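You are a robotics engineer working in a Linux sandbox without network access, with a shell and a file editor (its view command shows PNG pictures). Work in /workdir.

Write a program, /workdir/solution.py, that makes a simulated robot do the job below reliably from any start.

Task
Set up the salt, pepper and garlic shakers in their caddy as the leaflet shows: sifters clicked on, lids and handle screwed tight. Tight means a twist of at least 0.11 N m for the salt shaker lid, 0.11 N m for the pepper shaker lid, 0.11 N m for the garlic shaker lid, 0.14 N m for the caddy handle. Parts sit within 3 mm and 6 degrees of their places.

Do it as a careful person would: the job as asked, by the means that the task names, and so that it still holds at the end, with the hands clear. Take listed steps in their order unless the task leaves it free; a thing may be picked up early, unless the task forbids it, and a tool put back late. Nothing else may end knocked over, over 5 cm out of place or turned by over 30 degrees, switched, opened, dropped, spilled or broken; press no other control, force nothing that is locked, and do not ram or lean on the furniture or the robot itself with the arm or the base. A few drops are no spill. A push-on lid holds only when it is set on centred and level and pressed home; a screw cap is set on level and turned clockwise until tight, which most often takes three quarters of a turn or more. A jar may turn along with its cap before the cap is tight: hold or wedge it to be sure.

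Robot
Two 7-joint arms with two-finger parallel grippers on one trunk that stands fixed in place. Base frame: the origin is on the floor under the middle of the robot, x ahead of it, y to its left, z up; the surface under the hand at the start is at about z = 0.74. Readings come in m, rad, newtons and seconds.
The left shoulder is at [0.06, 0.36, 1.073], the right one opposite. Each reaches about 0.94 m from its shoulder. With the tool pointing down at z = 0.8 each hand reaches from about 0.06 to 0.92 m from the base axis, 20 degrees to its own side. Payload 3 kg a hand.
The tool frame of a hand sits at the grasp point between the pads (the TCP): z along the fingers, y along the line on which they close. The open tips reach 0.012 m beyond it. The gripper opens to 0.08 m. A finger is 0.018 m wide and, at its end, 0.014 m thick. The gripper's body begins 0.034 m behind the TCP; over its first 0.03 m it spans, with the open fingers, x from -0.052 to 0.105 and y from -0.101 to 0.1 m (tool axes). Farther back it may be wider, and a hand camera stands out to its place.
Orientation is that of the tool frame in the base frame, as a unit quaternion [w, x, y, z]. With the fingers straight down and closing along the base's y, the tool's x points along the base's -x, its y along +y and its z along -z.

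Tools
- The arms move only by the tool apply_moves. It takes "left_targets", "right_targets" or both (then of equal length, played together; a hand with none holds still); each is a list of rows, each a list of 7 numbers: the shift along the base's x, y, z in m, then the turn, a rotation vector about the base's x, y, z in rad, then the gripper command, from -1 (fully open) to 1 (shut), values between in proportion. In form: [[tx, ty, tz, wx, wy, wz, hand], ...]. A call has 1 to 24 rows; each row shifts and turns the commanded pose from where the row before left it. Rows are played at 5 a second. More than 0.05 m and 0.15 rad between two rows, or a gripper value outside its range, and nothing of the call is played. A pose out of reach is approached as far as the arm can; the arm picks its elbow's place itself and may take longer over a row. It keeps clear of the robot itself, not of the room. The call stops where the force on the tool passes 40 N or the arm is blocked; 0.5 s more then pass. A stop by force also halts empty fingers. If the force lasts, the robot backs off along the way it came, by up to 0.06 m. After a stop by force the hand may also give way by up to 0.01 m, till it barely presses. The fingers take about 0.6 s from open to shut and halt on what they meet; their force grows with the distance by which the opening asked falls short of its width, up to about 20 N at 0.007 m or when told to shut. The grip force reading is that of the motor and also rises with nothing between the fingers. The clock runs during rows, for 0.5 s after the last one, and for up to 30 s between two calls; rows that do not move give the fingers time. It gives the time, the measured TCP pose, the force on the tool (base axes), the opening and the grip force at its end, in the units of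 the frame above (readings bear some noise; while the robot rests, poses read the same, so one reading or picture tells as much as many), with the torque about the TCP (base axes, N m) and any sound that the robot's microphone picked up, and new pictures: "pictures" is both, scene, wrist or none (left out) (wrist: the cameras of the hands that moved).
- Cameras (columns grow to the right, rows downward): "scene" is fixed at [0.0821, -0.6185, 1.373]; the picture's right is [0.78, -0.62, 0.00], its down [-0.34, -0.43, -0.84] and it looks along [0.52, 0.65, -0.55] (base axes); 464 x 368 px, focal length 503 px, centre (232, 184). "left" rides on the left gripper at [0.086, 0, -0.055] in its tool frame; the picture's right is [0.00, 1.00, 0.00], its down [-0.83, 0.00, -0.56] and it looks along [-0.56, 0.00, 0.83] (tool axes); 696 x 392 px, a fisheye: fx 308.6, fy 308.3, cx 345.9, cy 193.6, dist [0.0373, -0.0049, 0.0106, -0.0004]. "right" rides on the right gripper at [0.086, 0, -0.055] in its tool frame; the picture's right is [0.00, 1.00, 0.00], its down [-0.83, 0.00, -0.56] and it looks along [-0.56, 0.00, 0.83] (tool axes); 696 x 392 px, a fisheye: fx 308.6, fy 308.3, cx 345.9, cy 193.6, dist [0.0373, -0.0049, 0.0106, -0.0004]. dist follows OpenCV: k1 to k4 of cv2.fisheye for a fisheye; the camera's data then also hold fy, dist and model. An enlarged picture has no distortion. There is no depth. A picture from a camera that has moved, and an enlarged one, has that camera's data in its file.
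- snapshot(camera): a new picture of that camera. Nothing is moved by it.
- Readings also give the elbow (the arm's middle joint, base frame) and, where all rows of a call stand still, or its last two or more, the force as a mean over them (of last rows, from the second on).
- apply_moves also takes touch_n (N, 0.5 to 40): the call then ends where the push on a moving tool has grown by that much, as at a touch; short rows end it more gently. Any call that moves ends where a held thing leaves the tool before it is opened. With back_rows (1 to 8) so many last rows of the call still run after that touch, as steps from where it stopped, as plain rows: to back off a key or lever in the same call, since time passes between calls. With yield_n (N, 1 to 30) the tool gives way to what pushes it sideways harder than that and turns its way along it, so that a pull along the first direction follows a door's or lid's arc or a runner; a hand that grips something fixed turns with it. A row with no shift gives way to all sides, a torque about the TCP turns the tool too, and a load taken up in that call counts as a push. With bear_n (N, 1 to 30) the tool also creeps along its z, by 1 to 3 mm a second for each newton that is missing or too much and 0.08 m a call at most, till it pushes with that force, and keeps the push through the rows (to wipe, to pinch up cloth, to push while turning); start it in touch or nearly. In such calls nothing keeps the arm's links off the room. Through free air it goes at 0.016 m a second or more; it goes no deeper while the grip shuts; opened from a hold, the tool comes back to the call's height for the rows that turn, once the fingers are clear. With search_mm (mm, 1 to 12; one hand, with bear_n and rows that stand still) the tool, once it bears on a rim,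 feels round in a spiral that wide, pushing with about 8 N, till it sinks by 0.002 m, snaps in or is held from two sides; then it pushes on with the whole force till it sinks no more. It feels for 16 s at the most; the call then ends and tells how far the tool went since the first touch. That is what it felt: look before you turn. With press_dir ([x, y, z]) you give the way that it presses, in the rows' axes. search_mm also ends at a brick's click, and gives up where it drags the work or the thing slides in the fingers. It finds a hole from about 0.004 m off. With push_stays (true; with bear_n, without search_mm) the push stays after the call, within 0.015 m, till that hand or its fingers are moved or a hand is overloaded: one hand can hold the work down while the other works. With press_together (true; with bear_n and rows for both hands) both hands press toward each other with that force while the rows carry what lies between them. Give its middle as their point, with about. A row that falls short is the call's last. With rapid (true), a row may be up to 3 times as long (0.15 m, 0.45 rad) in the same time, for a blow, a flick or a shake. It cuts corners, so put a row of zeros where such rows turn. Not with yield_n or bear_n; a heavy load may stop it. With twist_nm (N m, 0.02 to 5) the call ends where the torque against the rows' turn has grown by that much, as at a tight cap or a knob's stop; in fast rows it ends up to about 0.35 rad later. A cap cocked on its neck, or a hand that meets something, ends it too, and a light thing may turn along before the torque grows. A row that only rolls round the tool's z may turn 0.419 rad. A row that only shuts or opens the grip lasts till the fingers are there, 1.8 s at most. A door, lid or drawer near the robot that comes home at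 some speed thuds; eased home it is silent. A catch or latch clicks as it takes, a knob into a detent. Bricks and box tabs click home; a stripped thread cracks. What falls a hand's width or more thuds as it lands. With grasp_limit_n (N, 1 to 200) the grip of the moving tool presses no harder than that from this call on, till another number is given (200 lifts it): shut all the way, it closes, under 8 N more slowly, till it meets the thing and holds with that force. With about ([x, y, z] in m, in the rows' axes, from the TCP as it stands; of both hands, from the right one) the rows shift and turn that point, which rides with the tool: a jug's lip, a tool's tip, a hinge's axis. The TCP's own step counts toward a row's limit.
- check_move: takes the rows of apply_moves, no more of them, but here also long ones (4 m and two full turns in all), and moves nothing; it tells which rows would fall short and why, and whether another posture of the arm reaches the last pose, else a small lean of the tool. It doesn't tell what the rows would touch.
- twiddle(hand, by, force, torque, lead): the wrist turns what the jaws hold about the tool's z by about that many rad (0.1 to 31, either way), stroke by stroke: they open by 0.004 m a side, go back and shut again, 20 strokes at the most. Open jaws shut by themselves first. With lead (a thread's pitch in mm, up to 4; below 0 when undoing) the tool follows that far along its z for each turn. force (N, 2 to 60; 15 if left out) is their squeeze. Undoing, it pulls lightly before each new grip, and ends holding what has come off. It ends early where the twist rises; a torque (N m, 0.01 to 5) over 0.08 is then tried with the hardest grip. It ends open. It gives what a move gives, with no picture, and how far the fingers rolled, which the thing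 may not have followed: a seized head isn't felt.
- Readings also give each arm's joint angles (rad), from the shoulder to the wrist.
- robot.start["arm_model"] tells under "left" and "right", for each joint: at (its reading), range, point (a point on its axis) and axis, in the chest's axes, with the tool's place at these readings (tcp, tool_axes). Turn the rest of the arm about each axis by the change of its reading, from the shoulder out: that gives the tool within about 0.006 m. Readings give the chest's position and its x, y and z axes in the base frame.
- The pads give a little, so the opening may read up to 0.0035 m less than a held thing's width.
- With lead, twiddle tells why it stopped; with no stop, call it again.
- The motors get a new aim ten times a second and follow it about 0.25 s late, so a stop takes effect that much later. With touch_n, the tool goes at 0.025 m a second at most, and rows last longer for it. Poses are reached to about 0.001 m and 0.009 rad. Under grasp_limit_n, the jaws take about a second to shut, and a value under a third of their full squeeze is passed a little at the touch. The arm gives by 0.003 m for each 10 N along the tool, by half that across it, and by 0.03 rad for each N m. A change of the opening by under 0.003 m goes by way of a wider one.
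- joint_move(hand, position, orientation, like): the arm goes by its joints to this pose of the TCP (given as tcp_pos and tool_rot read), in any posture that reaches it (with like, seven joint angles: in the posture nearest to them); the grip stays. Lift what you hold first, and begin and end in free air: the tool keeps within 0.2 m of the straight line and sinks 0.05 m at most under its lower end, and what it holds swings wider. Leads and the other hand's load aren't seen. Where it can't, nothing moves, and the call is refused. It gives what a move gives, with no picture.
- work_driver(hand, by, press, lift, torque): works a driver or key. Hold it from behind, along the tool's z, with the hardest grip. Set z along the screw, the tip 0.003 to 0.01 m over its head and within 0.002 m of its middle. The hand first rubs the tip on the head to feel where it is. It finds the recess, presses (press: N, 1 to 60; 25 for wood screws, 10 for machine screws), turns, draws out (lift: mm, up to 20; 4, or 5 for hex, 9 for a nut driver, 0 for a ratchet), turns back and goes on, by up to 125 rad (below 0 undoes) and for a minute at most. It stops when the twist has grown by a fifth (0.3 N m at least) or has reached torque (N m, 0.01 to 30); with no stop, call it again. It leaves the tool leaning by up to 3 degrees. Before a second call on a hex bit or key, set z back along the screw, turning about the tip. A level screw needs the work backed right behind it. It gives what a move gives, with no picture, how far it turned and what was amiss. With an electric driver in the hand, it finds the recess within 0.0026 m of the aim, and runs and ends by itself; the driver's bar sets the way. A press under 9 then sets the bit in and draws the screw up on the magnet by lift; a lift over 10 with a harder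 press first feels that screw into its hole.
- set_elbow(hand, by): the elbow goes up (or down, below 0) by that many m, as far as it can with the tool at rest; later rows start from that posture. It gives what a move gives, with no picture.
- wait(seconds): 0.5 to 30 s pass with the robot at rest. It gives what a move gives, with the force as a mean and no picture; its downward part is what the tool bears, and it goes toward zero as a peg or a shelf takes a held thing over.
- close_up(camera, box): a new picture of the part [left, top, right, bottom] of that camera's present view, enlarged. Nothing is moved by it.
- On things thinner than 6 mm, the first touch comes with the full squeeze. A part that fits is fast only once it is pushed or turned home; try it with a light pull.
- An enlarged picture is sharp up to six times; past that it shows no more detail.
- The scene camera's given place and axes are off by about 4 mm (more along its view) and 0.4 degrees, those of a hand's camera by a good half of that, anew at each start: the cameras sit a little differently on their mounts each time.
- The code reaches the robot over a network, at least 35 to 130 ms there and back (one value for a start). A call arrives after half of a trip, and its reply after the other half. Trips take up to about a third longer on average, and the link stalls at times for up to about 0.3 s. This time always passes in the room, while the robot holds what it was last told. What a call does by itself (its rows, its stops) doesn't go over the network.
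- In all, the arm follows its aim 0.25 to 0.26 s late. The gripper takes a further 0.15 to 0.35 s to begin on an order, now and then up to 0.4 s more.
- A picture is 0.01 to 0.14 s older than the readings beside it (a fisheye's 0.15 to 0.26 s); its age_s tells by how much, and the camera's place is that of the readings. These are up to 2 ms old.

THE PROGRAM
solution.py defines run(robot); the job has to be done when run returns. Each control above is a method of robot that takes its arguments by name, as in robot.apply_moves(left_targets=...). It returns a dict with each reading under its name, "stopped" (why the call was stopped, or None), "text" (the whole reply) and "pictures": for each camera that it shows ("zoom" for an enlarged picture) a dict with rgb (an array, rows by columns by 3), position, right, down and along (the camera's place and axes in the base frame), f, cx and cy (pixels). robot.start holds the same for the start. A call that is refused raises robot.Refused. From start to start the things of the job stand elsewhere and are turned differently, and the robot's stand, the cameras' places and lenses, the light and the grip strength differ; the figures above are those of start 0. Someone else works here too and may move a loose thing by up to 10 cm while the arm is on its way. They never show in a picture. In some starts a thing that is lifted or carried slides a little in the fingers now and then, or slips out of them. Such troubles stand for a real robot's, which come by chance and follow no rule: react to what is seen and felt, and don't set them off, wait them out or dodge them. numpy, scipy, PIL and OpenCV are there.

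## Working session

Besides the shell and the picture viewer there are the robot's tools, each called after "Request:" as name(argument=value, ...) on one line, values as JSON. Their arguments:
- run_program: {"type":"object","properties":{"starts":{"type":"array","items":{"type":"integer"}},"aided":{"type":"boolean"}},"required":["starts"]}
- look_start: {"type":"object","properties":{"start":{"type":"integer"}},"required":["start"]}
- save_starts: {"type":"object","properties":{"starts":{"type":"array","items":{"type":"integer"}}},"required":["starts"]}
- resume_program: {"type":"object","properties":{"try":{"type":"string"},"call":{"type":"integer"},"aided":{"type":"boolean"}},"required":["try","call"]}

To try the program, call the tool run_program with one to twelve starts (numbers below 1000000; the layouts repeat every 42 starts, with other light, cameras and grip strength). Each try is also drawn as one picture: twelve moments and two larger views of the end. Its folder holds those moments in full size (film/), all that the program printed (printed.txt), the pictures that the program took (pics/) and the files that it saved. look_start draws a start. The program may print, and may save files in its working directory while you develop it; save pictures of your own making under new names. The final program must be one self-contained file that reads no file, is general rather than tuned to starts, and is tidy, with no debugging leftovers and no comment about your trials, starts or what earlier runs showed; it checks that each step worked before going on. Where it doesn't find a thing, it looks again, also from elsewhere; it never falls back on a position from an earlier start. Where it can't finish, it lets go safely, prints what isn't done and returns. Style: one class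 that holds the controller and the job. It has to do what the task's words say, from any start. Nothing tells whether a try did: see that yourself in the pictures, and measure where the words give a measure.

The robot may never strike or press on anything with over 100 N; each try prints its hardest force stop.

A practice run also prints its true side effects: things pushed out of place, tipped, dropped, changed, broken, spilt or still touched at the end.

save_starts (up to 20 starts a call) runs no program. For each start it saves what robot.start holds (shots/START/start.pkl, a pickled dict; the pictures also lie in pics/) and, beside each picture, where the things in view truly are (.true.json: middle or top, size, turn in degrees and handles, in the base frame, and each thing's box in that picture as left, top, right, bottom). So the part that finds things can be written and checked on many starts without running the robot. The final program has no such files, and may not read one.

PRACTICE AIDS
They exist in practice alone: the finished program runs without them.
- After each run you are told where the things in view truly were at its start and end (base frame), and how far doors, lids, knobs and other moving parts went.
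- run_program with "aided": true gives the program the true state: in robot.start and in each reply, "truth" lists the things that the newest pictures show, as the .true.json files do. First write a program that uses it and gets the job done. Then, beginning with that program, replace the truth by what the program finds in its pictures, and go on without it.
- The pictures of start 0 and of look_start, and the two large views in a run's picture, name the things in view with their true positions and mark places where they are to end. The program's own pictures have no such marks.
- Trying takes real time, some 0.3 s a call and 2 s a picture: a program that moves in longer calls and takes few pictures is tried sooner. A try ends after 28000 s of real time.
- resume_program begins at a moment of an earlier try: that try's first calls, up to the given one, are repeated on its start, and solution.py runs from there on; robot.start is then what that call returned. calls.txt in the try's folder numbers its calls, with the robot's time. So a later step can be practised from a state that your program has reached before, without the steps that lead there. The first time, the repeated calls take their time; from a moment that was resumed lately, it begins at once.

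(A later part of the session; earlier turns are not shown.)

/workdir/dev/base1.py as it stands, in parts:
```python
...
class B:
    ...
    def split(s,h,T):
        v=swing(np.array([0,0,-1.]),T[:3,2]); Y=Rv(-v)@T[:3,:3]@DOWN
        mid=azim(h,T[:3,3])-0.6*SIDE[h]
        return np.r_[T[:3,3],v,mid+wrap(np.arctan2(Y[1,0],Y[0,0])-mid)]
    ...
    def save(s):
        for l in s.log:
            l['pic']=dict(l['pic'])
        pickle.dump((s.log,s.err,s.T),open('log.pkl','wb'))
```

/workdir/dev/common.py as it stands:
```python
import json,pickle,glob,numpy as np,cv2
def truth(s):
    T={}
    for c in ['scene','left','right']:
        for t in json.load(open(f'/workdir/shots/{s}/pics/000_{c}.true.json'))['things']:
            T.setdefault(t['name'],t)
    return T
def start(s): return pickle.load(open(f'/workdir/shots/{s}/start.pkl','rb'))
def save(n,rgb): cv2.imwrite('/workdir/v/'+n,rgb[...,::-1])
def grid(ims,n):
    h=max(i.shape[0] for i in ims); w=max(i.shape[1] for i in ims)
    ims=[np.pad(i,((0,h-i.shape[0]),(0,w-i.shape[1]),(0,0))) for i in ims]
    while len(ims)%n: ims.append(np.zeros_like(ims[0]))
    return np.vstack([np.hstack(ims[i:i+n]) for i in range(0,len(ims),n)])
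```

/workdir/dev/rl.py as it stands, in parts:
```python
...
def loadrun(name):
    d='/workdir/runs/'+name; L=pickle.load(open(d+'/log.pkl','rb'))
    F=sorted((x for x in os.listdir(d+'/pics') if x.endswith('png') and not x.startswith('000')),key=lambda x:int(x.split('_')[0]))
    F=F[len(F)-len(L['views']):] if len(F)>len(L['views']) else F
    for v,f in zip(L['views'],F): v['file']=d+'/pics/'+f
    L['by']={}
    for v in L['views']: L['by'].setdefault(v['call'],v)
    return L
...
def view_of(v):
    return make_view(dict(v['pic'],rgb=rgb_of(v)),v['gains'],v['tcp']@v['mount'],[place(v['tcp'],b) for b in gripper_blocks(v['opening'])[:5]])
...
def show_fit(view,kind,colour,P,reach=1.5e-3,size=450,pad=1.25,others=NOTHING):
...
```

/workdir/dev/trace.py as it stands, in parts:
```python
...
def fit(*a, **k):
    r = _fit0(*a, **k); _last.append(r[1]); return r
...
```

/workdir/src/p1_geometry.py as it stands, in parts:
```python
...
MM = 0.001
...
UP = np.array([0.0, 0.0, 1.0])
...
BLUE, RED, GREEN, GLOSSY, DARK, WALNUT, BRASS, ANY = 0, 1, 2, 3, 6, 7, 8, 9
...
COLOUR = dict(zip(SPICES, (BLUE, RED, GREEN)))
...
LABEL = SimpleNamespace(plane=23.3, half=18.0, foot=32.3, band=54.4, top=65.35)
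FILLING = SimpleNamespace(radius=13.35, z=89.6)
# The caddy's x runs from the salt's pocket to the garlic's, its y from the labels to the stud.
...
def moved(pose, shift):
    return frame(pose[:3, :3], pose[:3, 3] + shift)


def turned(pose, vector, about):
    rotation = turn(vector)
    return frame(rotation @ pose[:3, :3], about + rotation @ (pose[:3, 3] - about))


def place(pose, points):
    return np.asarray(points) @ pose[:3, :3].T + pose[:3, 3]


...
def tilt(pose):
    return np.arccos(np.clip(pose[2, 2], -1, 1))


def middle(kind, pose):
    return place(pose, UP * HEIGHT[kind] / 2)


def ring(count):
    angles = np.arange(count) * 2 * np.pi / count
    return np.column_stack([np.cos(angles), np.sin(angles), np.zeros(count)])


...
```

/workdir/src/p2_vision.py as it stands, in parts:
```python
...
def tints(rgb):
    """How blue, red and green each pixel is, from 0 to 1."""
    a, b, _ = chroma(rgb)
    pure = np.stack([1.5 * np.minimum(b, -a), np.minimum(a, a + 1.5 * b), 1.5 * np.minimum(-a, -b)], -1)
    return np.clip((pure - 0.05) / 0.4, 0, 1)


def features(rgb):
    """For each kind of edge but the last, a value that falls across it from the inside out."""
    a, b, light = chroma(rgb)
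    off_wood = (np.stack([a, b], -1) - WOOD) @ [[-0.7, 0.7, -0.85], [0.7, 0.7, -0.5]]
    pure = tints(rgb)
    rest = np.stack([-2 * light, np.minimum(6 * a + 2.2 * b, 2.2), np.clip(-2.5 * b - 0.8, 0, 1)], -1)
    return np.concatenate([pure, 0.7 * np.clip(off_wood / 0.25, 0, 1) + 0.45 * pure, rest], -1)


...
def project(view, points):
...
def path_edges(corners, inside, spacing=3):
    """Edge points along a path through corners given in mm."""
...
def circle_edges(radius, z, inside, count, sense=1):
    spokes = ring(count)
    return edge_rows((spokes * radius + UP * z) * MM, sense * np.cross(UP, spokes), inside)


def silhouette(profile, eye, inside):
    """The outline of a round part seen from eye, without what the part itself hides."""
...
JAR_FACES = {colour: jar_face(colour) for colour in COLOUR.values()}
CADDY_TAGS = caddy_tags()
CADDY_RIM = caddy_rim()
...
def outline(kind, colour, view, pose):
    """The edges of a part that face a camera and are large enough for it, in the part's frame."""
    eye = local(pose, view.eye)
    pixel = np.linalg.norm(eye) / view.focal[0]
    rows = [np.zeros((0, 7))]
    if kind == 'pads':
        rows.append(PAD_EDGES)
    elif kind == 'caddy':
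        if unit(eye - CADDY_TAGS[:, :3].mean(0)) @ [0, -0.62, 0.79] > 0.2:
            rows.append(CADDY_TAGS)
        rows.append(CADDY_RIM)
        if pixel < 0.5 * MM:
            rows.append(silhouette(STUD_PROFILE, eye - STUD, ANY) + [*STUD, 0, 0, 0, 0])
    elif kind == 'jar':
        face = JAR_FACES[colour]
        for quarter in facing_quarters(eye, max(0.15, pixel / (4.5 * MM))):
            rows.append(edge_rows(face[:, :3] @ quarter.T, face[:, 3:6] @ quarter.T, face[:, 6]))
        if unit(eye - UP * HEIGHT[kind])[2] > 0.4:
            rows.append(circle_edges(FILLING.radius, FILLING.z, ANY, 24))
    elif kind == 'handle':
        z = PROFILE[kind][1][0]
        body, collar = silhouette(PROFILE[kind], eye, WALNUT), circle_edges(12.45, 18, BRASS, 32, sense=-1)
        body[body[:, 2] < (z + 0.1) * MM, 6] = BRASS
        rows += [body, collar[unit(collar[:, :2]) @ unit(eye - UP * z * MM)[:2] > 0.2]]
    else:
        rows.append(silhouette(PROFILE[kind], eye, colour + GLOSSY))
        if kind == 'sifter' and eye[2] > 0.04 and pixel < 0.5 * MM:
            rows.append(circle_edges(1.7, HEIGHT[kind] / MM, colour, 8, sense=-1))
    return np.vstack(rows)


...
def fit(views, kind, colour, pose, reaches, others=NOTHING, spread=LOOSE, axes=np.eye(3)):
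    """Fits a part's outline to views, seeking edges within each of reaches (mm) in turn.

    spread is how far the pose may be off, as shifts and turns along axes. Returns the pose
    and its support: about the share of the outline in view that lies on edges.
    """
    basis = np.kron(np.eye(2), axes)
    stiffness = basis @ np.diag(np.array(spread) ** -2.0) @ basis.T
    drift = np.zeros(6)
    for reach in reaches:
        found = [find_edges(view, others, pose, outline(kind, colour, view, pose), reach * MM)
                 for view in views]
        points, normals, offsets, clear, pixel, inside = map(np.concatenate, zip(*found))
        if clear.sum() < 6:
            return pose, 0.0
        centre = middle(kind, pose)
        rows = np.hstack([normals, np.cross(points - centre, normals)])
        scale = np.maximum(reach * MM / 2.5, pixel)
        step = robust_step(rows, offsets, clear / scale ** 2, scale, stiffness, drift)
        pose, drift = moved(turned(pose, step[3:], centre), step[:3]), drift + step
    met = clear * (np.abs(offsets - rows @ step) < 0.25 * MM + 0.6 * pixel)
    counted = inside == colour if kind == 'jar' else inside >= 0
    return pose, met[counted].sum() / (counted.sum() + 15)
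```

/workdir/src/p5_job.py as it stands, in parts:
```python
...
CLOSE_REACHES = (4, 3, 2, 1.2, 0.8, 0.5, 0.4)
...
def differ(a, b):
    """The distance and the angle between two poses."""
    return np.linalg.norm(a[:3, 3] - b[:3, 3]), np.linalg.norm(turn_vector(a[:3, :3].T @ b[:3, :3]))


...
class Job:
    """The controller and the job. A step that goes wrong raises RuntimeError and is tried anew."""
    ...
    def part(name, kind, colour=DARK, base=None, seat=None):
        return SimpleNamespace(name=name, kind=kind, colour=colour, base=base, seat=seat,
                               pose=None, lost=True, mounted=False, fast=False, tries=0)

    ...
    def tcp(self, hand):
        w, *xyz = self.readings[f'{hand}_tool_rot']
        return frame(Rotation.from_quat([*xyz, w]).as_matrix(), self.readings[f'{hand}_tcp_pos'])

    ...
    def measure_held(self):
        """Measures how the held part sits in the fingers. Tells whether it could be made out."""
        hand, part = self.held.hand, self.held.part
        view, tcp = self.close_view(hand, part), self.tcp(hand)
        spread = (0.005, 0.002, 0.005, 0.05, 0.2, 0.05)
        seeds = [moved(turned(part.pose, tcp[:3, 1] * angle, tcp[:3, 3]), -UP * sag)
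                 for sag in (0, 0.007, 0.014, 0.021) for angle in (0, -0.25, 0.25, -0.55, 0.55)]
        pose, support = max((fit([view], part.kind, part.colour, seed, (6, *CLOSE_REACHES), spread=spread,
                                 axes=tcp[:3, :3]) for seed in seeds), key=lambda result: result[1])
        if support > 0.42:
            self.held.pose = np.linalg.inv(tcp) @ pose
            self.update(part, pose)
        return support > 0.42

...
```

View /workdir/v/a.png

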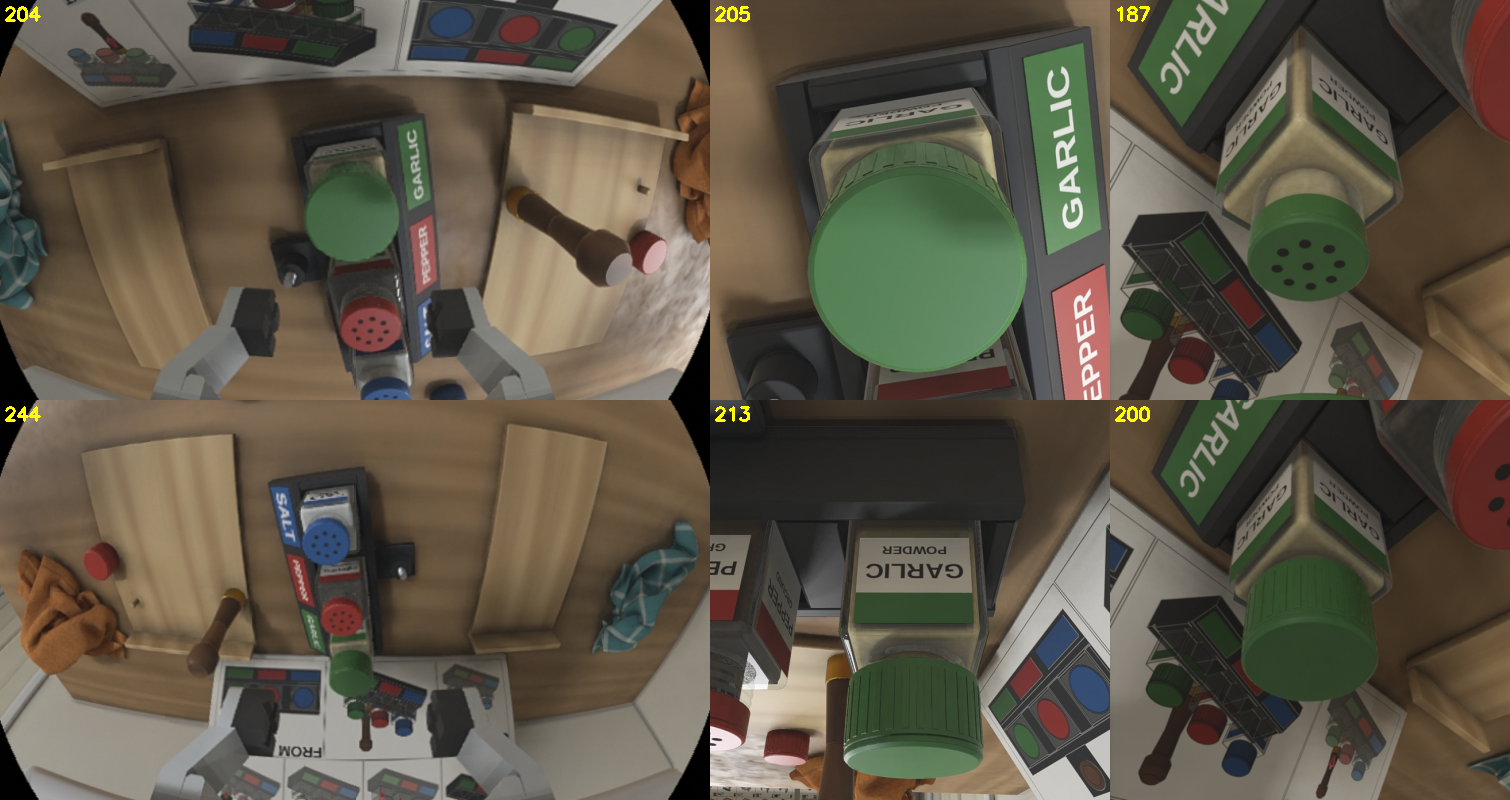

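```bash
cd /workdir && sed -n 26,42p runs/013_start34/log.txt | cut -c1-200; echo; sed -n 34,100p runs/013_start35/log.txt | cut -c1-200 | grep -v "apply_m.*w0.0[0-9]* $"; echo; sed -n 200,232p runs/013_start35/log.txt | cut -c1-200
```

```text
  #23 measure_held False at(421.0 -100.3 918.5) t89.8 ERR(-2.0 -1.3 -2.5) tt91 ty-45.0 tcp-in-part(-0.8 -0.2 45.5) axis[-1.     -0.0022 -0.0046] s0.42 
   #25 [65] apply_m left p[0.4199, -0.101, 0.7676] F[-0.1, 0.1, -1.6] M[0.0, 0.01, 0.04] w0.0456 
   #26 [67] apply_m left p[0.4206, -0.0997, 0.7618] F[1.1, 0.2, 0.5] M[-0.01, 0.04, 0.0] w0.0456 stopped in row 2 (left hand): touch
  #26 lower True off(-0.3 0.6 -1.4)  
  #27 set_grip 0.0668  
#28 [70] advance ======== garlic shaker
  #28 plan garlic shaker c9.1 left standing_goals h65.0 lam45 lean45 tw-0.33 st0.557  
  #31 inspect at(421.4 -99.2 763.0) t90.0 ERR(-0.6 -1.2 -0.0) tt90 ty-45.0 s0.73 
  #31 plan garlic shaker c8.7 left standing_goals h65.0 lam45 lean45 tw-0.33 st0.560  
  #33 inspect at(421.5 -99.2 763.0) t90.0 ERR(-0.5 -1.2 -0.0) tt90 ty-45.0 s0.84 
   #34 [79] apply_m left p[0.4045, -0.1161, 0.7689] F[0.4, 0.5, -0.4] M[0.0, 0.0, 0.02] w0.0551 
   #35 [80] apply_m left p[0.4081, -0.113, 0.7633] F[-0.3, 0.4, 0.1] M[-0.01, 0.0, -0.01] w0.0551 
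  #35 reach_for off(0.0 -0.4 0.3)  
  #36 set_grip 0.0459  
  #40 measure_held True at(419.8 -101.3 939.9) t0.2 ERR(0.8 -1.3 -0.1) tt0 ty30.0 tcp-in-part(0.1 -0.8 65.8) axis[-0.7021  0.0022 -0.712 ] s0.64 
!! #41 [90] go: the left hand did not arrive: None best 0.00
  #45 measure_held True at(501.6 -200.3 939.9) t0.5 ERR(0.6 -1.3 -0.1) tt1 ty30.0 tcp-in-part(-0.1 -0.7 65.5) axis[-0.6946  0.0033 -0.7194] s0.64 

   #25 [61] apply_m right p[0.5217, 0.0404, 0.8484] F[0.4, -0.7, 0.0] M[0.0, -0.02, 0.0] w0.0292 stopped in row 2 (right hand): touch
  #25 lower True off(1.1 -0.1 -0.2)  
  #26 set_grip 0.0514  
#27 [64] advance ======== garlic shaker
  #27 plan garlic shaker c5.8 right seat_goals h65.0 lam23 lean22 tw-1.66 st0.702  
  #30 inspect at(706.1 174.7 795.0) t0.0 ERR(0.1 -0.3 -0.0) tt0 ty88.0 s0.73 
  #30 plan garlic shaker c5.3 right seat_goals h65.0 lam23 lean23 tw-1.65 st0.702  
  #32 inspect at(706.1 174.7 795.0) t0.0 ERR(0.1 -0.3 0.0) tt0 ty88.0 s0.84 
  #34 reach_for off(-0.4 -0.1 -0.3)  
  #35 set_grip 0.0458  
  #39 measure_held True at(830.3 -18.6 935.6) t14.7 ERR(-1.7 0.4 -5.4) tt0 ty89.0 tcp-in-part(0.3 -4.4 70.5) axis[-0.6079 -0.0009 -0.794 ] s0.66 
  #40 measure caddy at(762.3 -11.4 762.3) t0.0 ERR(0.3 -0.4 0.3) tt0 ty0.0 s0.74 
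  #43 measure_held True at(836.6 -22.2 947.8) t14.8 ERR(0.6 -0.2 -0.2) tt15 ty89.0 tcp-in-part(0.1 -0.0 64.7) axis[-0.3836 -0.0017 -0.9235] s0.64 
  #44 measure caddy at(760.9 -13.4 762.4) t0.0 ERR(-1.1 -2.4 0.4) tt0 ty0.0 s0.61 
  #47 measure_held True at(830.0 -20.9 934.6) t14.9 ERR(-2.0 0.1 -5.4) tt0 ty90.0 tcp-in-part(0.1 -4.4 70.4) axis[-0.6056  0.0021 -0.7957] s0.67 
  #48 measure caddy at(761.7 -11.2 762.2) t0.0 ERR(-0.3 -0.2 0.2) tt0 ty0.0 s0.74 
  #51 measure_held True at(834.3 -20.7 947.7) t14.5 ERR(0.3 0.3 0.7) tt15 ty90.0 tcp-in-part(0.0 -0.1 64.7) axis[-0.3855 -0.0017 -0.9227] s0.66 
  #52 measure caddy at(761.1 -12.9 762.6) t0.0 ERR(-0.9 -1.9 0.6) tt0 ty0.0 s0.62 
  #55 measure_held True at(832.0 -21.2 934.2) t14.3 ERR(-2.0 0.8 -5.8) tt1 ty90.0 tcp-in-part(0.3 -4.4 70.4) axis[-0.6047  0.0004 -0.7965] s0.67 
  #56 measure caddy at(762.1 -11.4 762.1) t0.0 ERR(0.1 -0.4 0.1) tt0 ty0.0 s0.74 
  #59 measure_held True at(834.4 -20.4 947.8) t14.4 ERR(0.4 -0.4 -0.2) tt15 ty89.0 tcp-in-part(0.0 -0.2 64.7) axis[-0.3851 -0.0027 -0.9229] s0.66 
  #60 measure caddy at(761.3 -13.0 762.5) t0.0 ERR(-0.7 -2.0 0.5) tt0 ty0.0 s0.61 
  #63 measure_held True at(830.4 -21.7 934.0) t19.5 ERR(-3.6 0.3 -8.0) tt0 ty90.0 tcp-in-part(0.4 -5.4 72.0) axis[-0.6724  0.0028 -0.7402] s0.66 
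  #64 measure caddy at(762.3 -11.9 762.0) t0.0 ERR(0.3 -0.9 0.0) tt0 ty0.0 s0.75 
  #67 measure_held True at(832.4 -20.6 940.4) t0.1 ERR(-2.6 -0.6 -8.6) tt19 ty90.0 tcp-in-part(-0.3 -3.6 71.9) axis[-0.6681  0.002  -0.744 ] s0.54 
  #68 measure caddy at(761.3 -13.6 762.4) t0.0 ERR(-0.7 -2.6 0.4) tt0 ty0.0 s0.50 
   #71 [102] apply_m right p[0.8286, -0.0202, 0.838] F[-0.4, 0.0, -0.1] M[0.01, -0.03, 0.02] w0.0458 stopped in row 2 (right hand): touch
  #71 lower False off(-1.3 0.8 14.8)  
!! #72 [103] put: the garlic shaker does not go into its place best 0.75
  #76 measure_held True at(461.7 -63.2 938.8) t9.2 ERR(2.7 -4.2 -12.2) tt20 ty-150.0 tcp-in-part(-0.3 -6.1 75.0) axis[-0.7796  0.0001 -0.6262] s0.49 
  #79 lower True off(0.7 -0.6 -3.9)  
  #80 set_grip 0.0667  
#81 [118] advance ======== garlic shaker
  #81 plan garlic shaker c4.3 right seat_goals h65.0 lam15 lean15 tw0.81 st0.415  
  #83 find garlic shaker  at(480.6 -95.7 763.0) t90.0 ERR(0.6 -0.7 -0.0) tt90 ty-150.0 s0.73 
  #84 inspect at(480.4 -95.6 763.0) t90.0 ERR(0.4 -0.6 -0.0) tt90 ty-150.0 s0.65 
  #84 plan garlic shaker c9.5 right standing_goals h65.0 lam45 lean45 tw-1.94 st0.456  
  #88 inspect at(480.8 -95.5 763.0) t90.0 ERR(0.8 -0.5 -0.0) tt90 ty-150.0 s0.73 
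  #88 inspect at(480.6 -95.5 763.0) t90.0 ERR(0.6 -0.5 0.0) tt90 ty-150.0 s0.81 
  #88 plan garlic shaker c9.3 right standing_goals h65.0 lam45 lean45 tw-1.94 st0.456  
  #90 inspect at(480.5 -95.6 763.0) t90.0 ERR(0.5 -0.6 -0.0) tt90 ty-150.0 s0.87 
  #92 reach_for off(-0.3 -0.6 0.2)  
  #93 set_grip 0.046  
  #98 measure_held True at(459.8 -59.3 941.4) t0.5 ERR(-0.2 0.7 0.4) tt0 ty30.0 tcp-in-part(-0.1 0.9 65.7) axis[-0.7041 -0.0089 -0.7101] s0.64 
   #101 [152] apply_m right p[0.4591, -0.0613, 0.8061] F[0.4, -1.2, 0.1] M[0.01, -0.02, 0.02] w0.046 stopped in row 2 (right hand): touch
  #101 lower True off(-1.4 -0.5 0.4)  
  #102 set_grip 0.0669  
#103 [156] advance ======== garlic shaker
  #103 plan garlic shaker c4.3 right seat_goals h65.0 lam15 lean15 tw0.80 st0.411  
  #106 inspect at(458.9 -60.2 786.0) t0.0 ERR(-0.1 0.8 0.0) tt0 ty29.0 s0.73 
  #106 plan garlic shaker c4.0 right seat_goals h65.0 lam15 lean15 tw0.80 st0.412  
  #108 inspect at(458.9 -60.3 786.0) t0.0 ERR(-0.1 0.7 0.0) tt0 ty29.0 s0.84 
  #110 reach_for off(-1.0 -0.3 -0.9)  
  #111 set_grip 0.0457  
  #115 measure_held True at(833.2 -19.4 942.2) t0.4 ERR(0.2 -0.4 0.2) tt0 ty-89.0 tcp-in-part(0.0 -0.4 64.2) axis[-0.2565  0.0051 -0.9665] s0.68 
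  #116 measure caddy at(762.1 -11.3 762.2) t0.0 ERR(0.1 -0.3 0.2) tt0 ty0.0 s0.79 

  #233 lower True off(-1.1 0.0 4.6)  
  #234 set_grip 0.0564  
  #236 measure pepper shaker at(761.1 -20.0 797.0) t0.1 ERR(0.1 -0.0 0.0) tt0 ty180.0 s0.73 
  #236 check_seated at(760.5 -20.1 840.7) t0.7 ERR(-0.5 -0.1 0.7) tt0 ty132.0 misfit(0.4 0.7) True s0.74 
#236 [368] advance ======== salt sifter
  #236 plan salt sifter c6.7 right seat_goals h16.4 lam15 lean17 tw0.43 st0.667  3.4s
  #239 inspect at(754.0 -142.9 753.0) t30.6 ERR(-0.0 0.1 -0.0) tt30 ty125.0 s0.74 
  #239 plan salt sifter c6.1 right seat_goals h16.4 lam15 lean16 tw0.39 st0.667  3.1s
  #241 inspect at(753.9 -142.9 751.9) t29.4 ERR(-0.1 0.1 -1.1) tt30 ty125.0 s0.84 
   #242 [384] apply_m right p[0.7538, -0.1369, 0.7696] F[0.1, -0.2, 0.5] M[-0.01, 0.06, 0.03] w0.0439 
   #243 [384] apply_m right p[0.752, -0.1372, 0.7607] F[-0.1, 0.1, -0.4] M[0.02, 0.0, 0.0] w0.0439 
  #243 reach_for off(-1.9 0.3 -0.7)  
  #244 set_grip 0.0342  
  #248 measure_held False at(687.3 -20.8 899.9) t0.3 ERR(1.3 -0.8 -2.1) tt2 ty50.0 tcp-in-part(-0.5 -1.8 16.2) axis[-0.2586 -0.0017 -0.966 ] s0.33 
!! #248 [391] put: the salt sifter cannot be made out in the fingers best 0.75
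  #252 measure_held True at(520.5 -78.2 900.7) t1.7 ERR(1.5 0.8 -1.3) tt2 ty60.0 tcp-in-part(0.1 0.0 14.8) axis[-0.2301 -0.0057 -0.9731] s0.51 
   #254 [400] apply_m right p[0.5187, -0.0793, 0.759] F[0.2, 0.3, -0.4] M[-0.01, 0.04, 0.0] w0.0342 
   #255 [401] apply_m right p[0.521, -0.0805, 0.7541] F[-0.2, -0.9, 1.3] M[0.05, 0.04, 0.04] w0.0342 stopped in row 2 (right hand): touch
  #255 lower True off(1.1 -0.4 -0.7)  
  #256 set_grip 0.0566  
#257 [405] advance ======== salt sifter
  #257 plan salt sifter c3.7 right seat_goals h14.5 lam-0 lean0 tw-0.64 st0.465  2.7s
  #260 inspect at(520.1 -81.1 745.5) t0.0 ERR(0.1 -0.1 0.5) tt0 ty60.0 s0.79 
  #260 plan salt sifter c2.8 right seat_goals h14.5 lam-0 lean0 tw-0.64 st0.464  2.6s
  #262 inspect at(520.1 -81.2 745.5) t0.0 ERR(0.1 -0.2 0.5) tt0 ty60.0 s0.88 
   #263 [418] apply_m right p[0.5211, -0.0821, 0.7631] F[-0.2, -0.1, 0.6] M[-0.01, 0.03, -0.02] w0.044 
   #264 [419] apply_m right p[0.5197, -0.0806, 0.7542] F[0.4, -0.4, 0.0] M[-0.01, -0.02, 0.04] w0.044 
  #264 reach_for off(-0.4 0.6 -0.3)  
  #265 set_grip 0.0335  
  #269 measure_held True at(690.7 -17.3 898.0) t1.0 ERR(0.7 0.7 -1.0) tt0 ty50.0 tcp-in-part(0.7 0.0 15.3) axis[-0.0115 -0.0027 -0.9999] s0.71 
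  #270 measure salt shaker at(688.6 -19.9 797.1) t0.0 ERR(-0.4 0.1 0.1) tt0 ty180.0 s0.64 
   #272 [428] apply_m right p[0.6875, -0.0208, 0.8633] F[0.4, 0.1, 0.1] M[0.04, -0.01, 0.02] w0.0335 
   #273 [429] apply_m right p[0.6886, -0.0214, 0.8553] F[0.1, -0.2, -1.5] M[0.0, 0.0, -0.02] w0.0335 stopped in row 2 (right hand): touch
```

```bash
cd /workdir && sed -n 36,44p runs/013_start34/calls.txt | cut -c1-300; cd dev; cat > t33.py <<'E'
from rl import *
L=loadrun('013_start35')
ims=[]
for c,name,kind,col in((39,'garlic shaker','jar',2),(43,'garlic shaker','jar',2),(248,'salt sifter','sifter',0),(252,'salt sifter','sifter',0)):
    v=L['by'][c]; view=view_of(v); P=v['parts'][name]; tcp=v['tcp']
    spread = (0.005, 0.002, 0.005, 0.05, 0.2, 0.05)
    R=[]
    for sag in (0,.007,.014,.021):
        for angle in (0,-.25,.25,-.55,.55):
            Q,s=fit([view],kind,col,moved(turned(P,tcp[:3,1]*angle,tcp[:3,3]),-UP*sag),(6,*CLOSE_REACHES),spread=spread,axes=tcp[:3,:3]); R.append((s,Q))
            if s>.3: print(c,sag,angle,round(s,2),np.degrees(tilt(Q)).round(1),((middle(kind,Q)-v['truth'][name]['centre'])*1e3).round(1))
    ims+=[show_fit(view,kind,col,R[0][1],size=380),show_fit(view,kind,col,max(R,key=first)[1],size=380)]
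save('a.png',grid([np.hstack(ims[:4]),np.hstack(ims[4:])],1))
E
python t33.py
```

```text
36 81.9 s apply_moves
37 83.1 s apply_moves
38 88.2 s apply_moves
39 88.3 s snapshot
40 88.5 s close_up
41 90.5 s apply_moves
42 92.3 s apply_moves
43 94.6 s apply_moves
44 94.7 s snapshot
39 0 0 0.65 3.0 [-1.4 -0.5  2.5]
39 0 -0.25 0.65 3.0 [-1.5 -0.5  2.5]
39 0 0.25 0.65 3.0 [-1.5 -0.5  2.5]
39 0.007 0 0.65 3.0 [-1.4 -0.5  2.5]
39 0.007 -0.25 0.65 3.0 [-1.4 -0.5  2.5]
39 0.007 0.25 0.65 3.0 [-1.4 -0.5  2.5]
39 0.007 0.55 0.66 14.7 [-1.7  0.4 -5.4]
39 0.014 0.55 0.66 14.8 [-1.7  0.4 -5.4]
43 0 0 0.6 15.0 [ 0.6 -0.2 -0.2]
43 0 -0.25 0.6 17.6 [-1.7 -0.6  1.1]
43 0 0.25 0.56 2.5 [-1.   0.3 -5.5]
43 0.007 -0.25 0.64 14.8 [ 0.6 -0.2 -0.2]
43 0.007 0.25 0.59 1.5 [-0.7 -0.  -5.9]
43 0.007 0.55 0.57 10.5 [ -5.6  -0.  -10.4]
43 0.014 0.55 0.56 6.6 [-3.6 -0.2 -9. ]
248 0 0.55 0.33 47.3 [-5.6  0.2 -0.4]
248 0.014 0.25 0.33 20.5 [ 0.5 -1.5 -7.5]
248 0.014 0.55 0.33 23.5 [-1.6  1.1 -7.6]
252 0 0 0.51 1.6 [ 1.5  0.7 -1.3]
252 0 -0.25 0.51 1.7 [ 1.5  0.8 -1.3]
252 0 0.25 0.47 1.6 [-3.4 -3.3  1.4]
252 0 -0.55 0.47 2.1 [ 2.   0.9 -1.5]
252 0 0.55 0.43 47.6 [-0.2 -1.5 -3. ]
```

View /workdir/v/a.png

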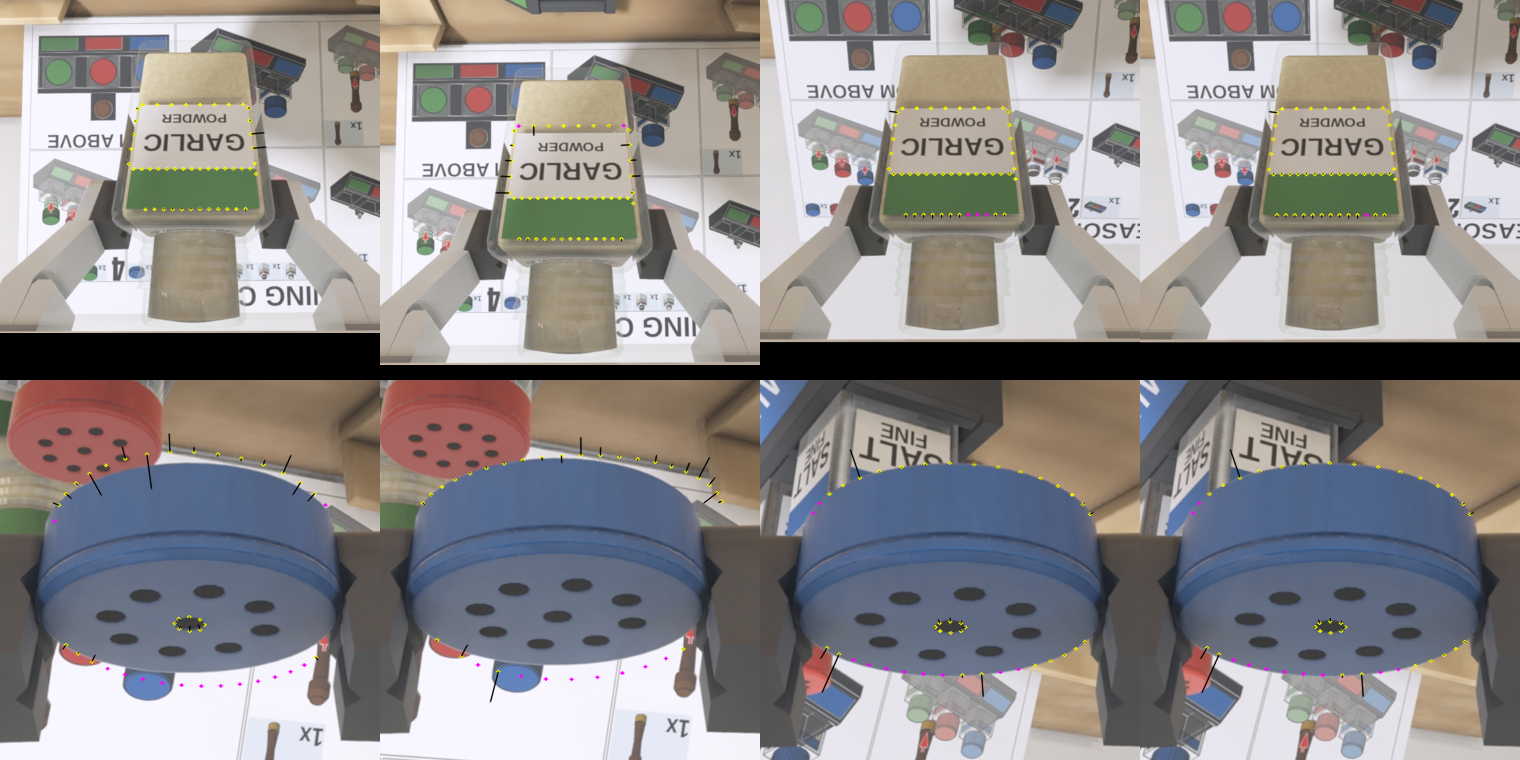

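```bash
cd /workdir/dev && cat > t34.py <<'E'
# in-hand measurement test on recorded views
from rl import *
import re
KC={'shaker':'jar','sifter':'sifter','lid':'lid','handle':'handle'}
def cases(runs):
    for run in runs:
        L=loadrun(run)
        for l in open(f'/workdir/runs/{run}/log.txt'):
            m=re.match(r'\s+#(\d+) measure_held',l)
            if m and int(m[1]) in L['by']:
                v=L['by'][int(m[1])]
                name=min((n for n in v['parts'] if n!='caddy'),key=lambda n:np.linalg.norm(middle(KC[n.split()[-1]],v['parts'][n])-v['tcp'][:3,3]))
                yield run,v,name
if __name__=='__main__':
  out=[]
  for run,v,name in cases(sys.argv[1:]):
    kind=KC[name.split()[-1]]; col=COLOUR.get(name.split()[0],DARK); t=v['truth'].get(name)
    j=Job(SimpleNamespace(start={})); p=next(q for q in j.parts if q.name==name); p.pose=v['parts'][name]; view=view_of(v)
    j.held=SimpleNamespace(hand='left',part=p); j.close_view=lambda *a: view; j.tcp=lambda h: v['tcp']
    S=[]; f0=fit
    def fit(*a,**k):
        r=f0(*a,**k); S.append(r[1]); return r
    P0=p.pose; ok=j.measure_held(); fit=f0
    e=(middle(kind,p.pose)-t['centre'])*1e3
    bad=not ok or np.linalg.norm(e)>2.5 or abs(np.degrees(tilt(p.pose))-t['tilt'])>2.5
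    out.append((kind,np.linalg.norm(e),max(S)))
    if bad: print(run,v['call'],name,ok,e.round(1),'t%.1f/%d'%(np.degrees(tilt(p.pose)),t['tilt']),'s0 %.2f max %.2f'%(S[0],max(S)),'prior',((middle(kind,P0)-t['centre'])*1e3).round(1),'age',v['call']-t.get('call',0))
  for k in KC.values():
    a=np.array([o[1:] for o in out if o[0]==k]); 
    if len(a): print(k,len(a),'median err %.2f'%np.median(a[:,0]),'support',np.percentile(a[:,1],[0,10,50]).round(2))
E
R="009_start0 009_start13 009_start24 013_start10"; (OMP_NUM_THREADS=1 python t34.py $R >/tmp/a.txt & OMP_NUM_THREADS=1 python t34.py 013_start11 013_start34 013_start35 > /tmp/b.txt; wait; cat /tmp/a.txt /tmp/b.txt)
```

```text
Traceback (most recent call last):
  File "/workdir/dev/t34.py", line 26, in <module>
    out.append((kind,np.linalg.norm(e),max(S)))
                                       ~~~^^^
ValueError: max() iterable argument is empty
Traceback (most recent call last):
  File "/workdir/dev/t34.py", line 26, in <module>
    out.append((kind,np.linalg.norm(e),max(S)))
                                       ~~~^^^
ValueError: max() iterable argument is empty
```

```bash
cd /workdir/dev && sed -i 's/^import re/import re, rl/; s/    S=\[\]; f0=fit/    S=[]; f0=rl.fit/; s/    def fit(\*a,\*\*k):/    def fit2(*a,**k):/; s/P0=p.pose; ok=j.measure_held(); fit=f0/P0=p.pose; rl.fit=fit2; ok=j.measure_held(); rl.fit=f0/' t34.py && cat > held.sh <<'E'
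R="009_start0 009_start13 009_start24 013_start10"; (OMP_NUM_THREADS=1 python t34.py $R >/tmp/a.txt & OMP_NUM_THREADS=1 python t34.py 013_start11 013_start34 013_start35 > /tmp/b.txt; wait; cat /tmp/a.txt /tmp/b.txt)
E
sh held.sh
```

```text
009_start13 257 salt shaker lid True [ 0.9  0.4 -0.4] t3.8/0 s0 0.44 max 0.66 prior [ 0.6 -0.1  0.1] age 0
009_start13 262 salt shaker lid True [-0.3 -0.2 -1.5] t4.9/1 s0 0.36 max 0.76 prior [-0.5 -0.5 -5.6] age 0
jar 19 median err 0.62 support [0.64 0.7  0.73]
sifter 12 median err 1.26 support [0.65 0.66 0.71]
lid 14 median err 1.02 support [0.5  0.56 0.7 ]
handle 5 median err 0.97 support [0.51 0.52 0.66]
013_start34 23 garlic shaker False [-2.  -1.3 -2.5] t89.8/91 s0 0.39 max 0.42 prior [-2.  -1.3 -2.5] age 0
013_start35 39 garlic shaker True [-1.7  0.4 -5.4] t14.7/0 s0 0.65 max 0.66 prior [0.6 0.1 0.8] age 0
013_start35 47 garlic shaker True [-2.   0.1 -5.4] t14.9/0 s0 0.65 max 0.67 prior [-0.   0.3  0.6] age 0
013_start35 55 garlic shaker True [-2.   0.8 -5.8] t14.3/1 s0 0.65 max 0.67 prior [-0.1  0.5  0.2] age 0
013_start35 63 garlic shaker True [-3.6  0.3 -8. ] t19.5/0 s0 0.65 max 0.66 prior [ 0.3  0.1 -0.4] age 0
013_start35 67 garlic shaker True [-2.6 -0.6 -8.6] t0.1/19 s0 0.43 max 0.54 prior [-0.9  0.1 -8.7] age 0
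013_start35 76 garlic shaker True [  2.7  -4.2 -12.2] t9.2/20 s0 0.48 max 0.49 prior [ 1.7 -2.2 -8.5] age 0
013_start35 248 salt sifter False [ 1.3 -0.8 -2.1] t0.3/2 s0 0.29 max 0.33 prior [ 1.3 -0.8 -2.1] age 0
jar 26 median err 1.20 support [0.42 0.58 0.66]
sifter 11 median err 1.23 support [0.33 0.51 0.71]
lid 4 median err 1.03 support [0.48 0.54 0.69]
handle 1 median err 0.95 support [0.66 0.66 0.66]
```

```bash
cd /workdir/dev && cat > t35.py <<'E'
from t34 import *
ims=[]
for run,v,name in cases(['013_start34','013_start10','009_start24']):
    if not name.endswith('shaker'): continue
    view=view_of(v); col=COLOUR[name.split()[0]]; P=v['parts'][name]
    im=np.clip(255*(np.clip(view.rgb,0,255)/255)**.8,0,255).astype('u1')
    def poly(pts,c): cv2.polylines(im,[np.round(project(view,place(P,np.array(pts)*MM))*16).astype('i4')],False,c,1,cv2.LINE_AA,4)
    for z in (76,89.6): poly(ring(36)*13.35+UP*z,(255,0,0))
    for z in (4,68): poly([(20,20,z),(20,-20,z),(-20,-20,z),(-20,20,z),(20,20,z)],(0,0,255))
    im=cv2.resize(im,(500,500),interpolation=cv2.INTER_AREA); cv2.putText(im,f"{run} {v['call']}",(4,20),0,.6,(255,255,0),2); ims.append(im)
print(len(ims)); ims=[ims[i] for i in (0,1,3,4,5,6,7,8)]
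save('a.png',grid([np.hstack(ims[:4]),np.hstack(ims[4:8])],1))
E
python t35.py
```

```text
17
```

View /workdir/v/a.png

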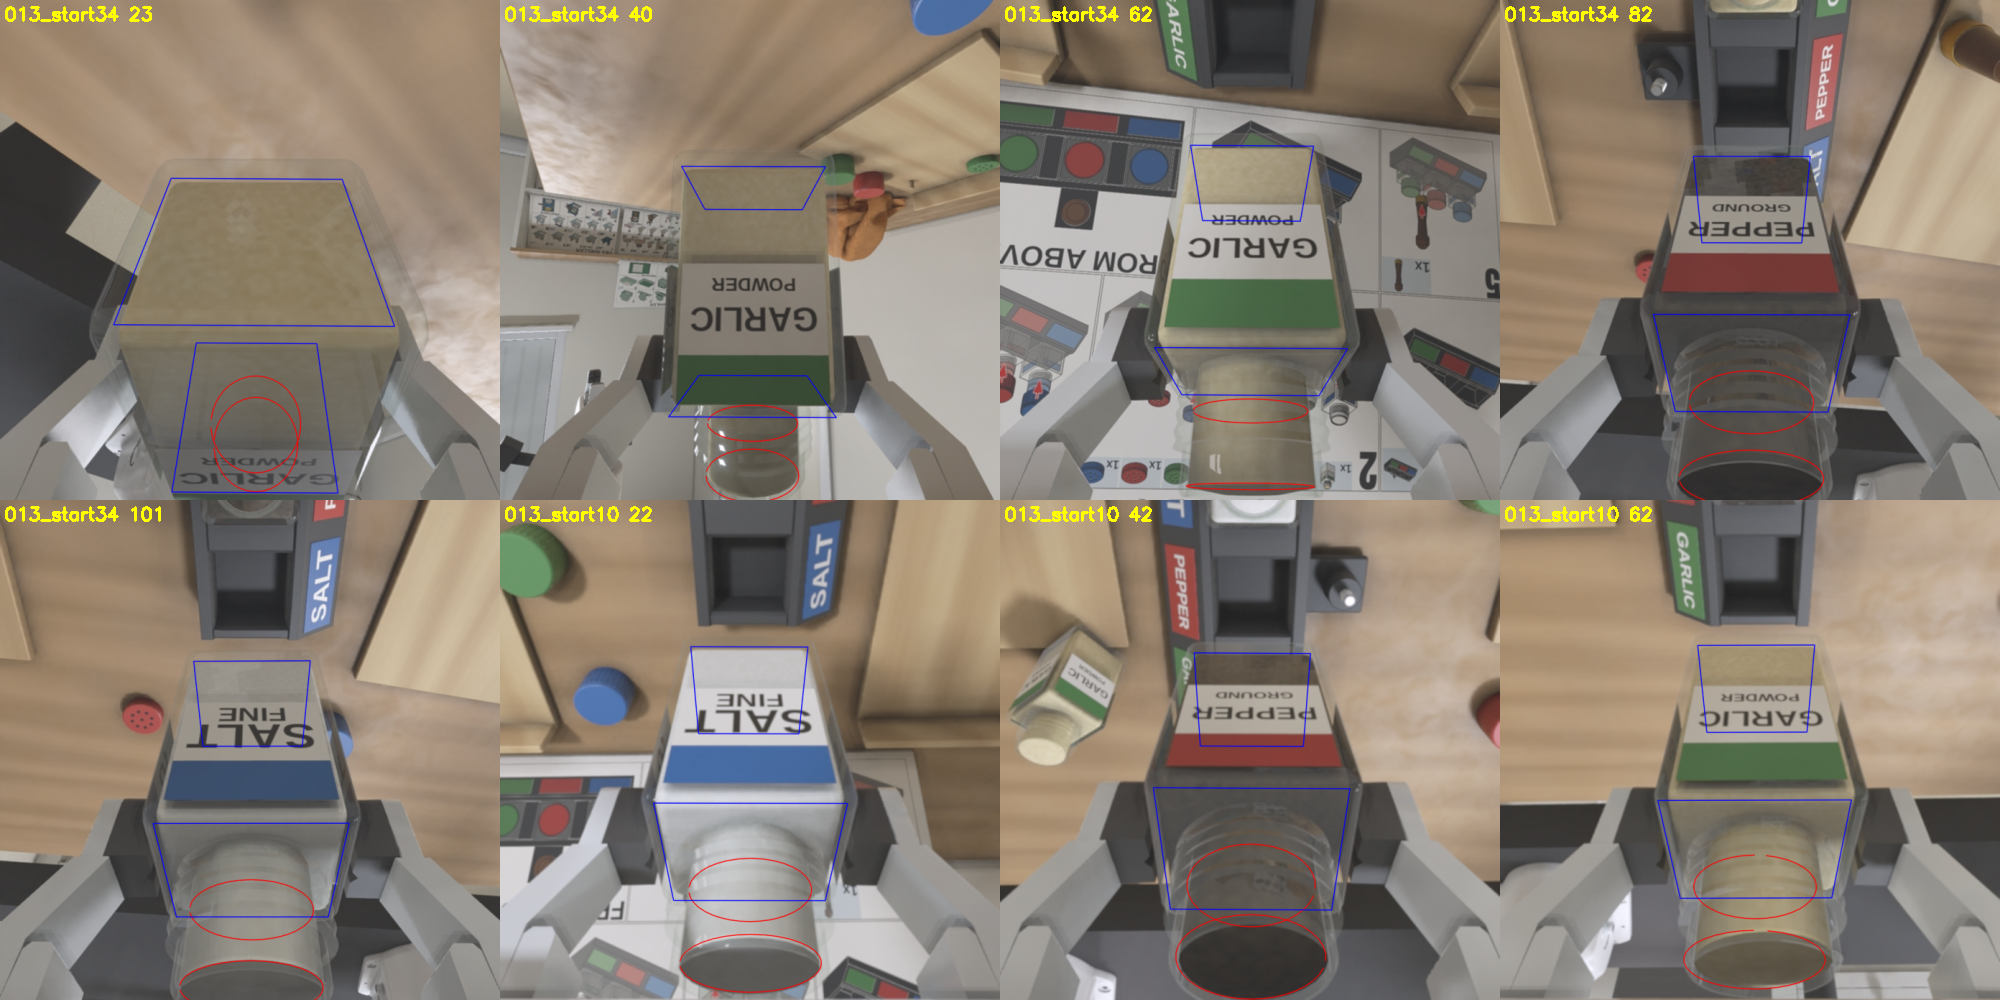

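```bash
cd /workdir && cp -r src /tmp/src_013 && python - <<'E'
f='src/p2_vision.py'; s=open(f).read()
s=s.replace('''    pure = tints(rgb)
    rest =''','''    off_wood = np.clip(off_wood / 0.25, 0, 1) * np.interp(np.hypot(a, b), [0.05, 0.11], [0.3, 0.7])[..., None]
    pure = tints(rgb)
    rest =''').replace("[pure, 0.7 * np.clip(off_wood / 0.25, 0, 1) + 0.45 * pure, rest]","[pure, off_wood + 0.45 * pure, rest]")
s=s.replace('''        face = JAR_FACES[colour]
''','''        face = np.vstack([JAR_FACES[colour], *[JAR_FOOT] * close])
''').replace('''            rows.append(circle_edges(FILLING.radius, FILLING.z, ANY, 24))
''','''            rows.append(circle_edges(FILLING.radius, FILLING.top, ANY, 24))
        elif close:
            neck = silhouette([(FILLING.neck, FILLING.radius), (FILLING.top, FILLING.radius)], eye, ANY)
            rows.append(neck[neck[:, 2] > FILLING.neck * MM])
''').replace('''    rows = [np.zeros((0, 7))]
''','''    close = bool(pixel < 0.5 * MM)
    rows = [np.zeros((0, 7))]
''').replace("if pixel < 0.5 * MM:","if close:").replace("and pixel < 0.5 * MM:","and close:")
s=s.replace('''CADDY_TAGS = caddy''','''JAR_FOOT = path_edges([(x, -FILLING.half, FILLING.foot) for x in (-16, 16)], ANY)
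CADDY_TAGS = caddy''')
s=s.replace('''    counted = inside == colour if kind == 'jar' else inside >= 0
    return pose, met[counted].sum() / (counted.sum() + 15)''','''    worth = np.where((inside == ANY) & (kind == 'jar'), 0.35, 1)
    return pose, met @ worth / (worth.sum() + 15)''')
open(f,'w').write(s)
f='src/p1_geometry.py'; s=open(f).read()
s=s.replace("FILLING = SimpleNamespace(radius=13.35, z=89.6)","FILLING = SimpleNamespace(half=19.5, foot=4.2, radius=13.35, neck=76, top=89.6)")
open(f,'w').write(s)
f='src/p5_job.py'; s=open(f).read()
old=s[s.index("        pose, support = max((fit([view], part.kind, part.colour, seed, (6,"):s.index("        if support > 0.42:")]
s=s.replace(old,'''        fits = [fit([view], part.kind, part.colour, seed, (6, *CLOSE_REACHES), spread=spread, axes=tcp[:3, :3])
                for seed in seeds]
        pose, support = max(fits, key=lambda result: result[1] - min(differ(result[0], part.pose)[1] / 3, 0.07))
''')
open(f,'w').write(s)
E
cd dev; sh held.sh
```

```text
009_start0 99 garlic shaker True [0.1 2.5 1.2] t1.3/0 s0 0.65 max 0.65 prior [ 0.3 -0.1 -2. ] age 0
009_start24 119 garlic shaker False [ 0.7 -8.5 18.7] t0.3/26 s0 0.37 max 0.42 prior [ 0.7 -8.5 18.7] age 0
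009_start24 151 garlic shaker True [ 0.5 -4.2 -8.6] t6.3/1 s0 0.49 max 0.60 prior [-0.  -0.2 -0.2] age 0
jar 19 median err 0.71 support [0.42 0.64 0.79]
sifter 12 median err 1.34 support [0.66 0.67 0.72]
lid 14 median err 0.96 support [0.58 0.62 0.71]
handle 5 median err 0.97 support [0.51 0.52 0.66]
013_start34 23 garlic shaker False [-2.  -1.3 -2.5] t89.8/91 s0 0.24 max 0.39 prior [-2.  -1.3 -2.5] age 0
013_start34 101 salt shaker True [ 1.7  0.5 -4.4] t8.9/0 s0 0.46 max 0.46 prior [-0.9  0.  -0. ] age 0
013_start35 59 garlic shaker True [-1.4 -0.  -7. ] t1.7/15 s0 0.58 max 0.58 prior [-0.1 -0.2 -6.5] age 0
013_start35 189 salt shaker True [-3.9  1.6 -9.5] t7.4/1 s0 0.42 max 0.57 prior [-0.1 -0.4 -0.6] age 0
jar 26 median err 0.91 support [0.39 0.58 0.72]
sifter 11 median err 1.24 support [0.66 0.66 0.71]
lid 4 median err 0.88 support [0.63 0.66 0.72]
handle 1 median err 0.95 support [0.66 0.66 0.66]
```

```bash
cd /workdir/dev && cat > t36.py <<'E'
from t34 import *
ims=[]
for run,c,name in (('009_start24',151,'garlic shaker'),('013_start34',101,'salt shaker'),('013_start35',189,'salt shaker'),('009_start24',119,'garlic shaker')):
    v=loadrun(run)['by'][c]; view=view_of(v); col=COLOUR[name.split()[0]]; P=v['parts'][name]; tcp=v['tcp']
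    Q,s=fit([view],'jar',col,P,(6,*CLOSE_REACHES),spread=(0.005, 0.002, 0.005, 0.05, 0.2, 0.05),axes=tcp[:3,:3])
    Q2,s2=fit([view],'jar',col,P,CLOSE_REACHES[2:],spread=(0.005, 0.002, 0.005, 0.05, 0.2, 0.05),axes=tcp[:3,:3]); print(s,s2,differ(Q2,P))
    ims+=[show_fit(view,'jar',col,P,6e-3,480,1.1),show_fit(view,'jar',col,Q,1e-3,480,1.1)]
save('a.png',grid([np.hstack(ims[:4]),np.hstack(ims[4:8])],1))
E
python t36.py
```

```text
0.48525766658976405 0.7998665777184792 (np.float64(0.0003520702359873737), np.float64(0.011961728365933838))
0.45906927701709593 0.7611524628177234 (np.float64(0.0003768252567017824), np.float64(0.013126079448741874))
0.41620549699699744 0.7937362434696235 (np.float64(0.0004554143911768753), np.float64(0.007894557066447939))
0.3655302361060079 0.28063351911577317 (np.float64(0.0036522362627608215), np.float64(0.0217822371423384))
```

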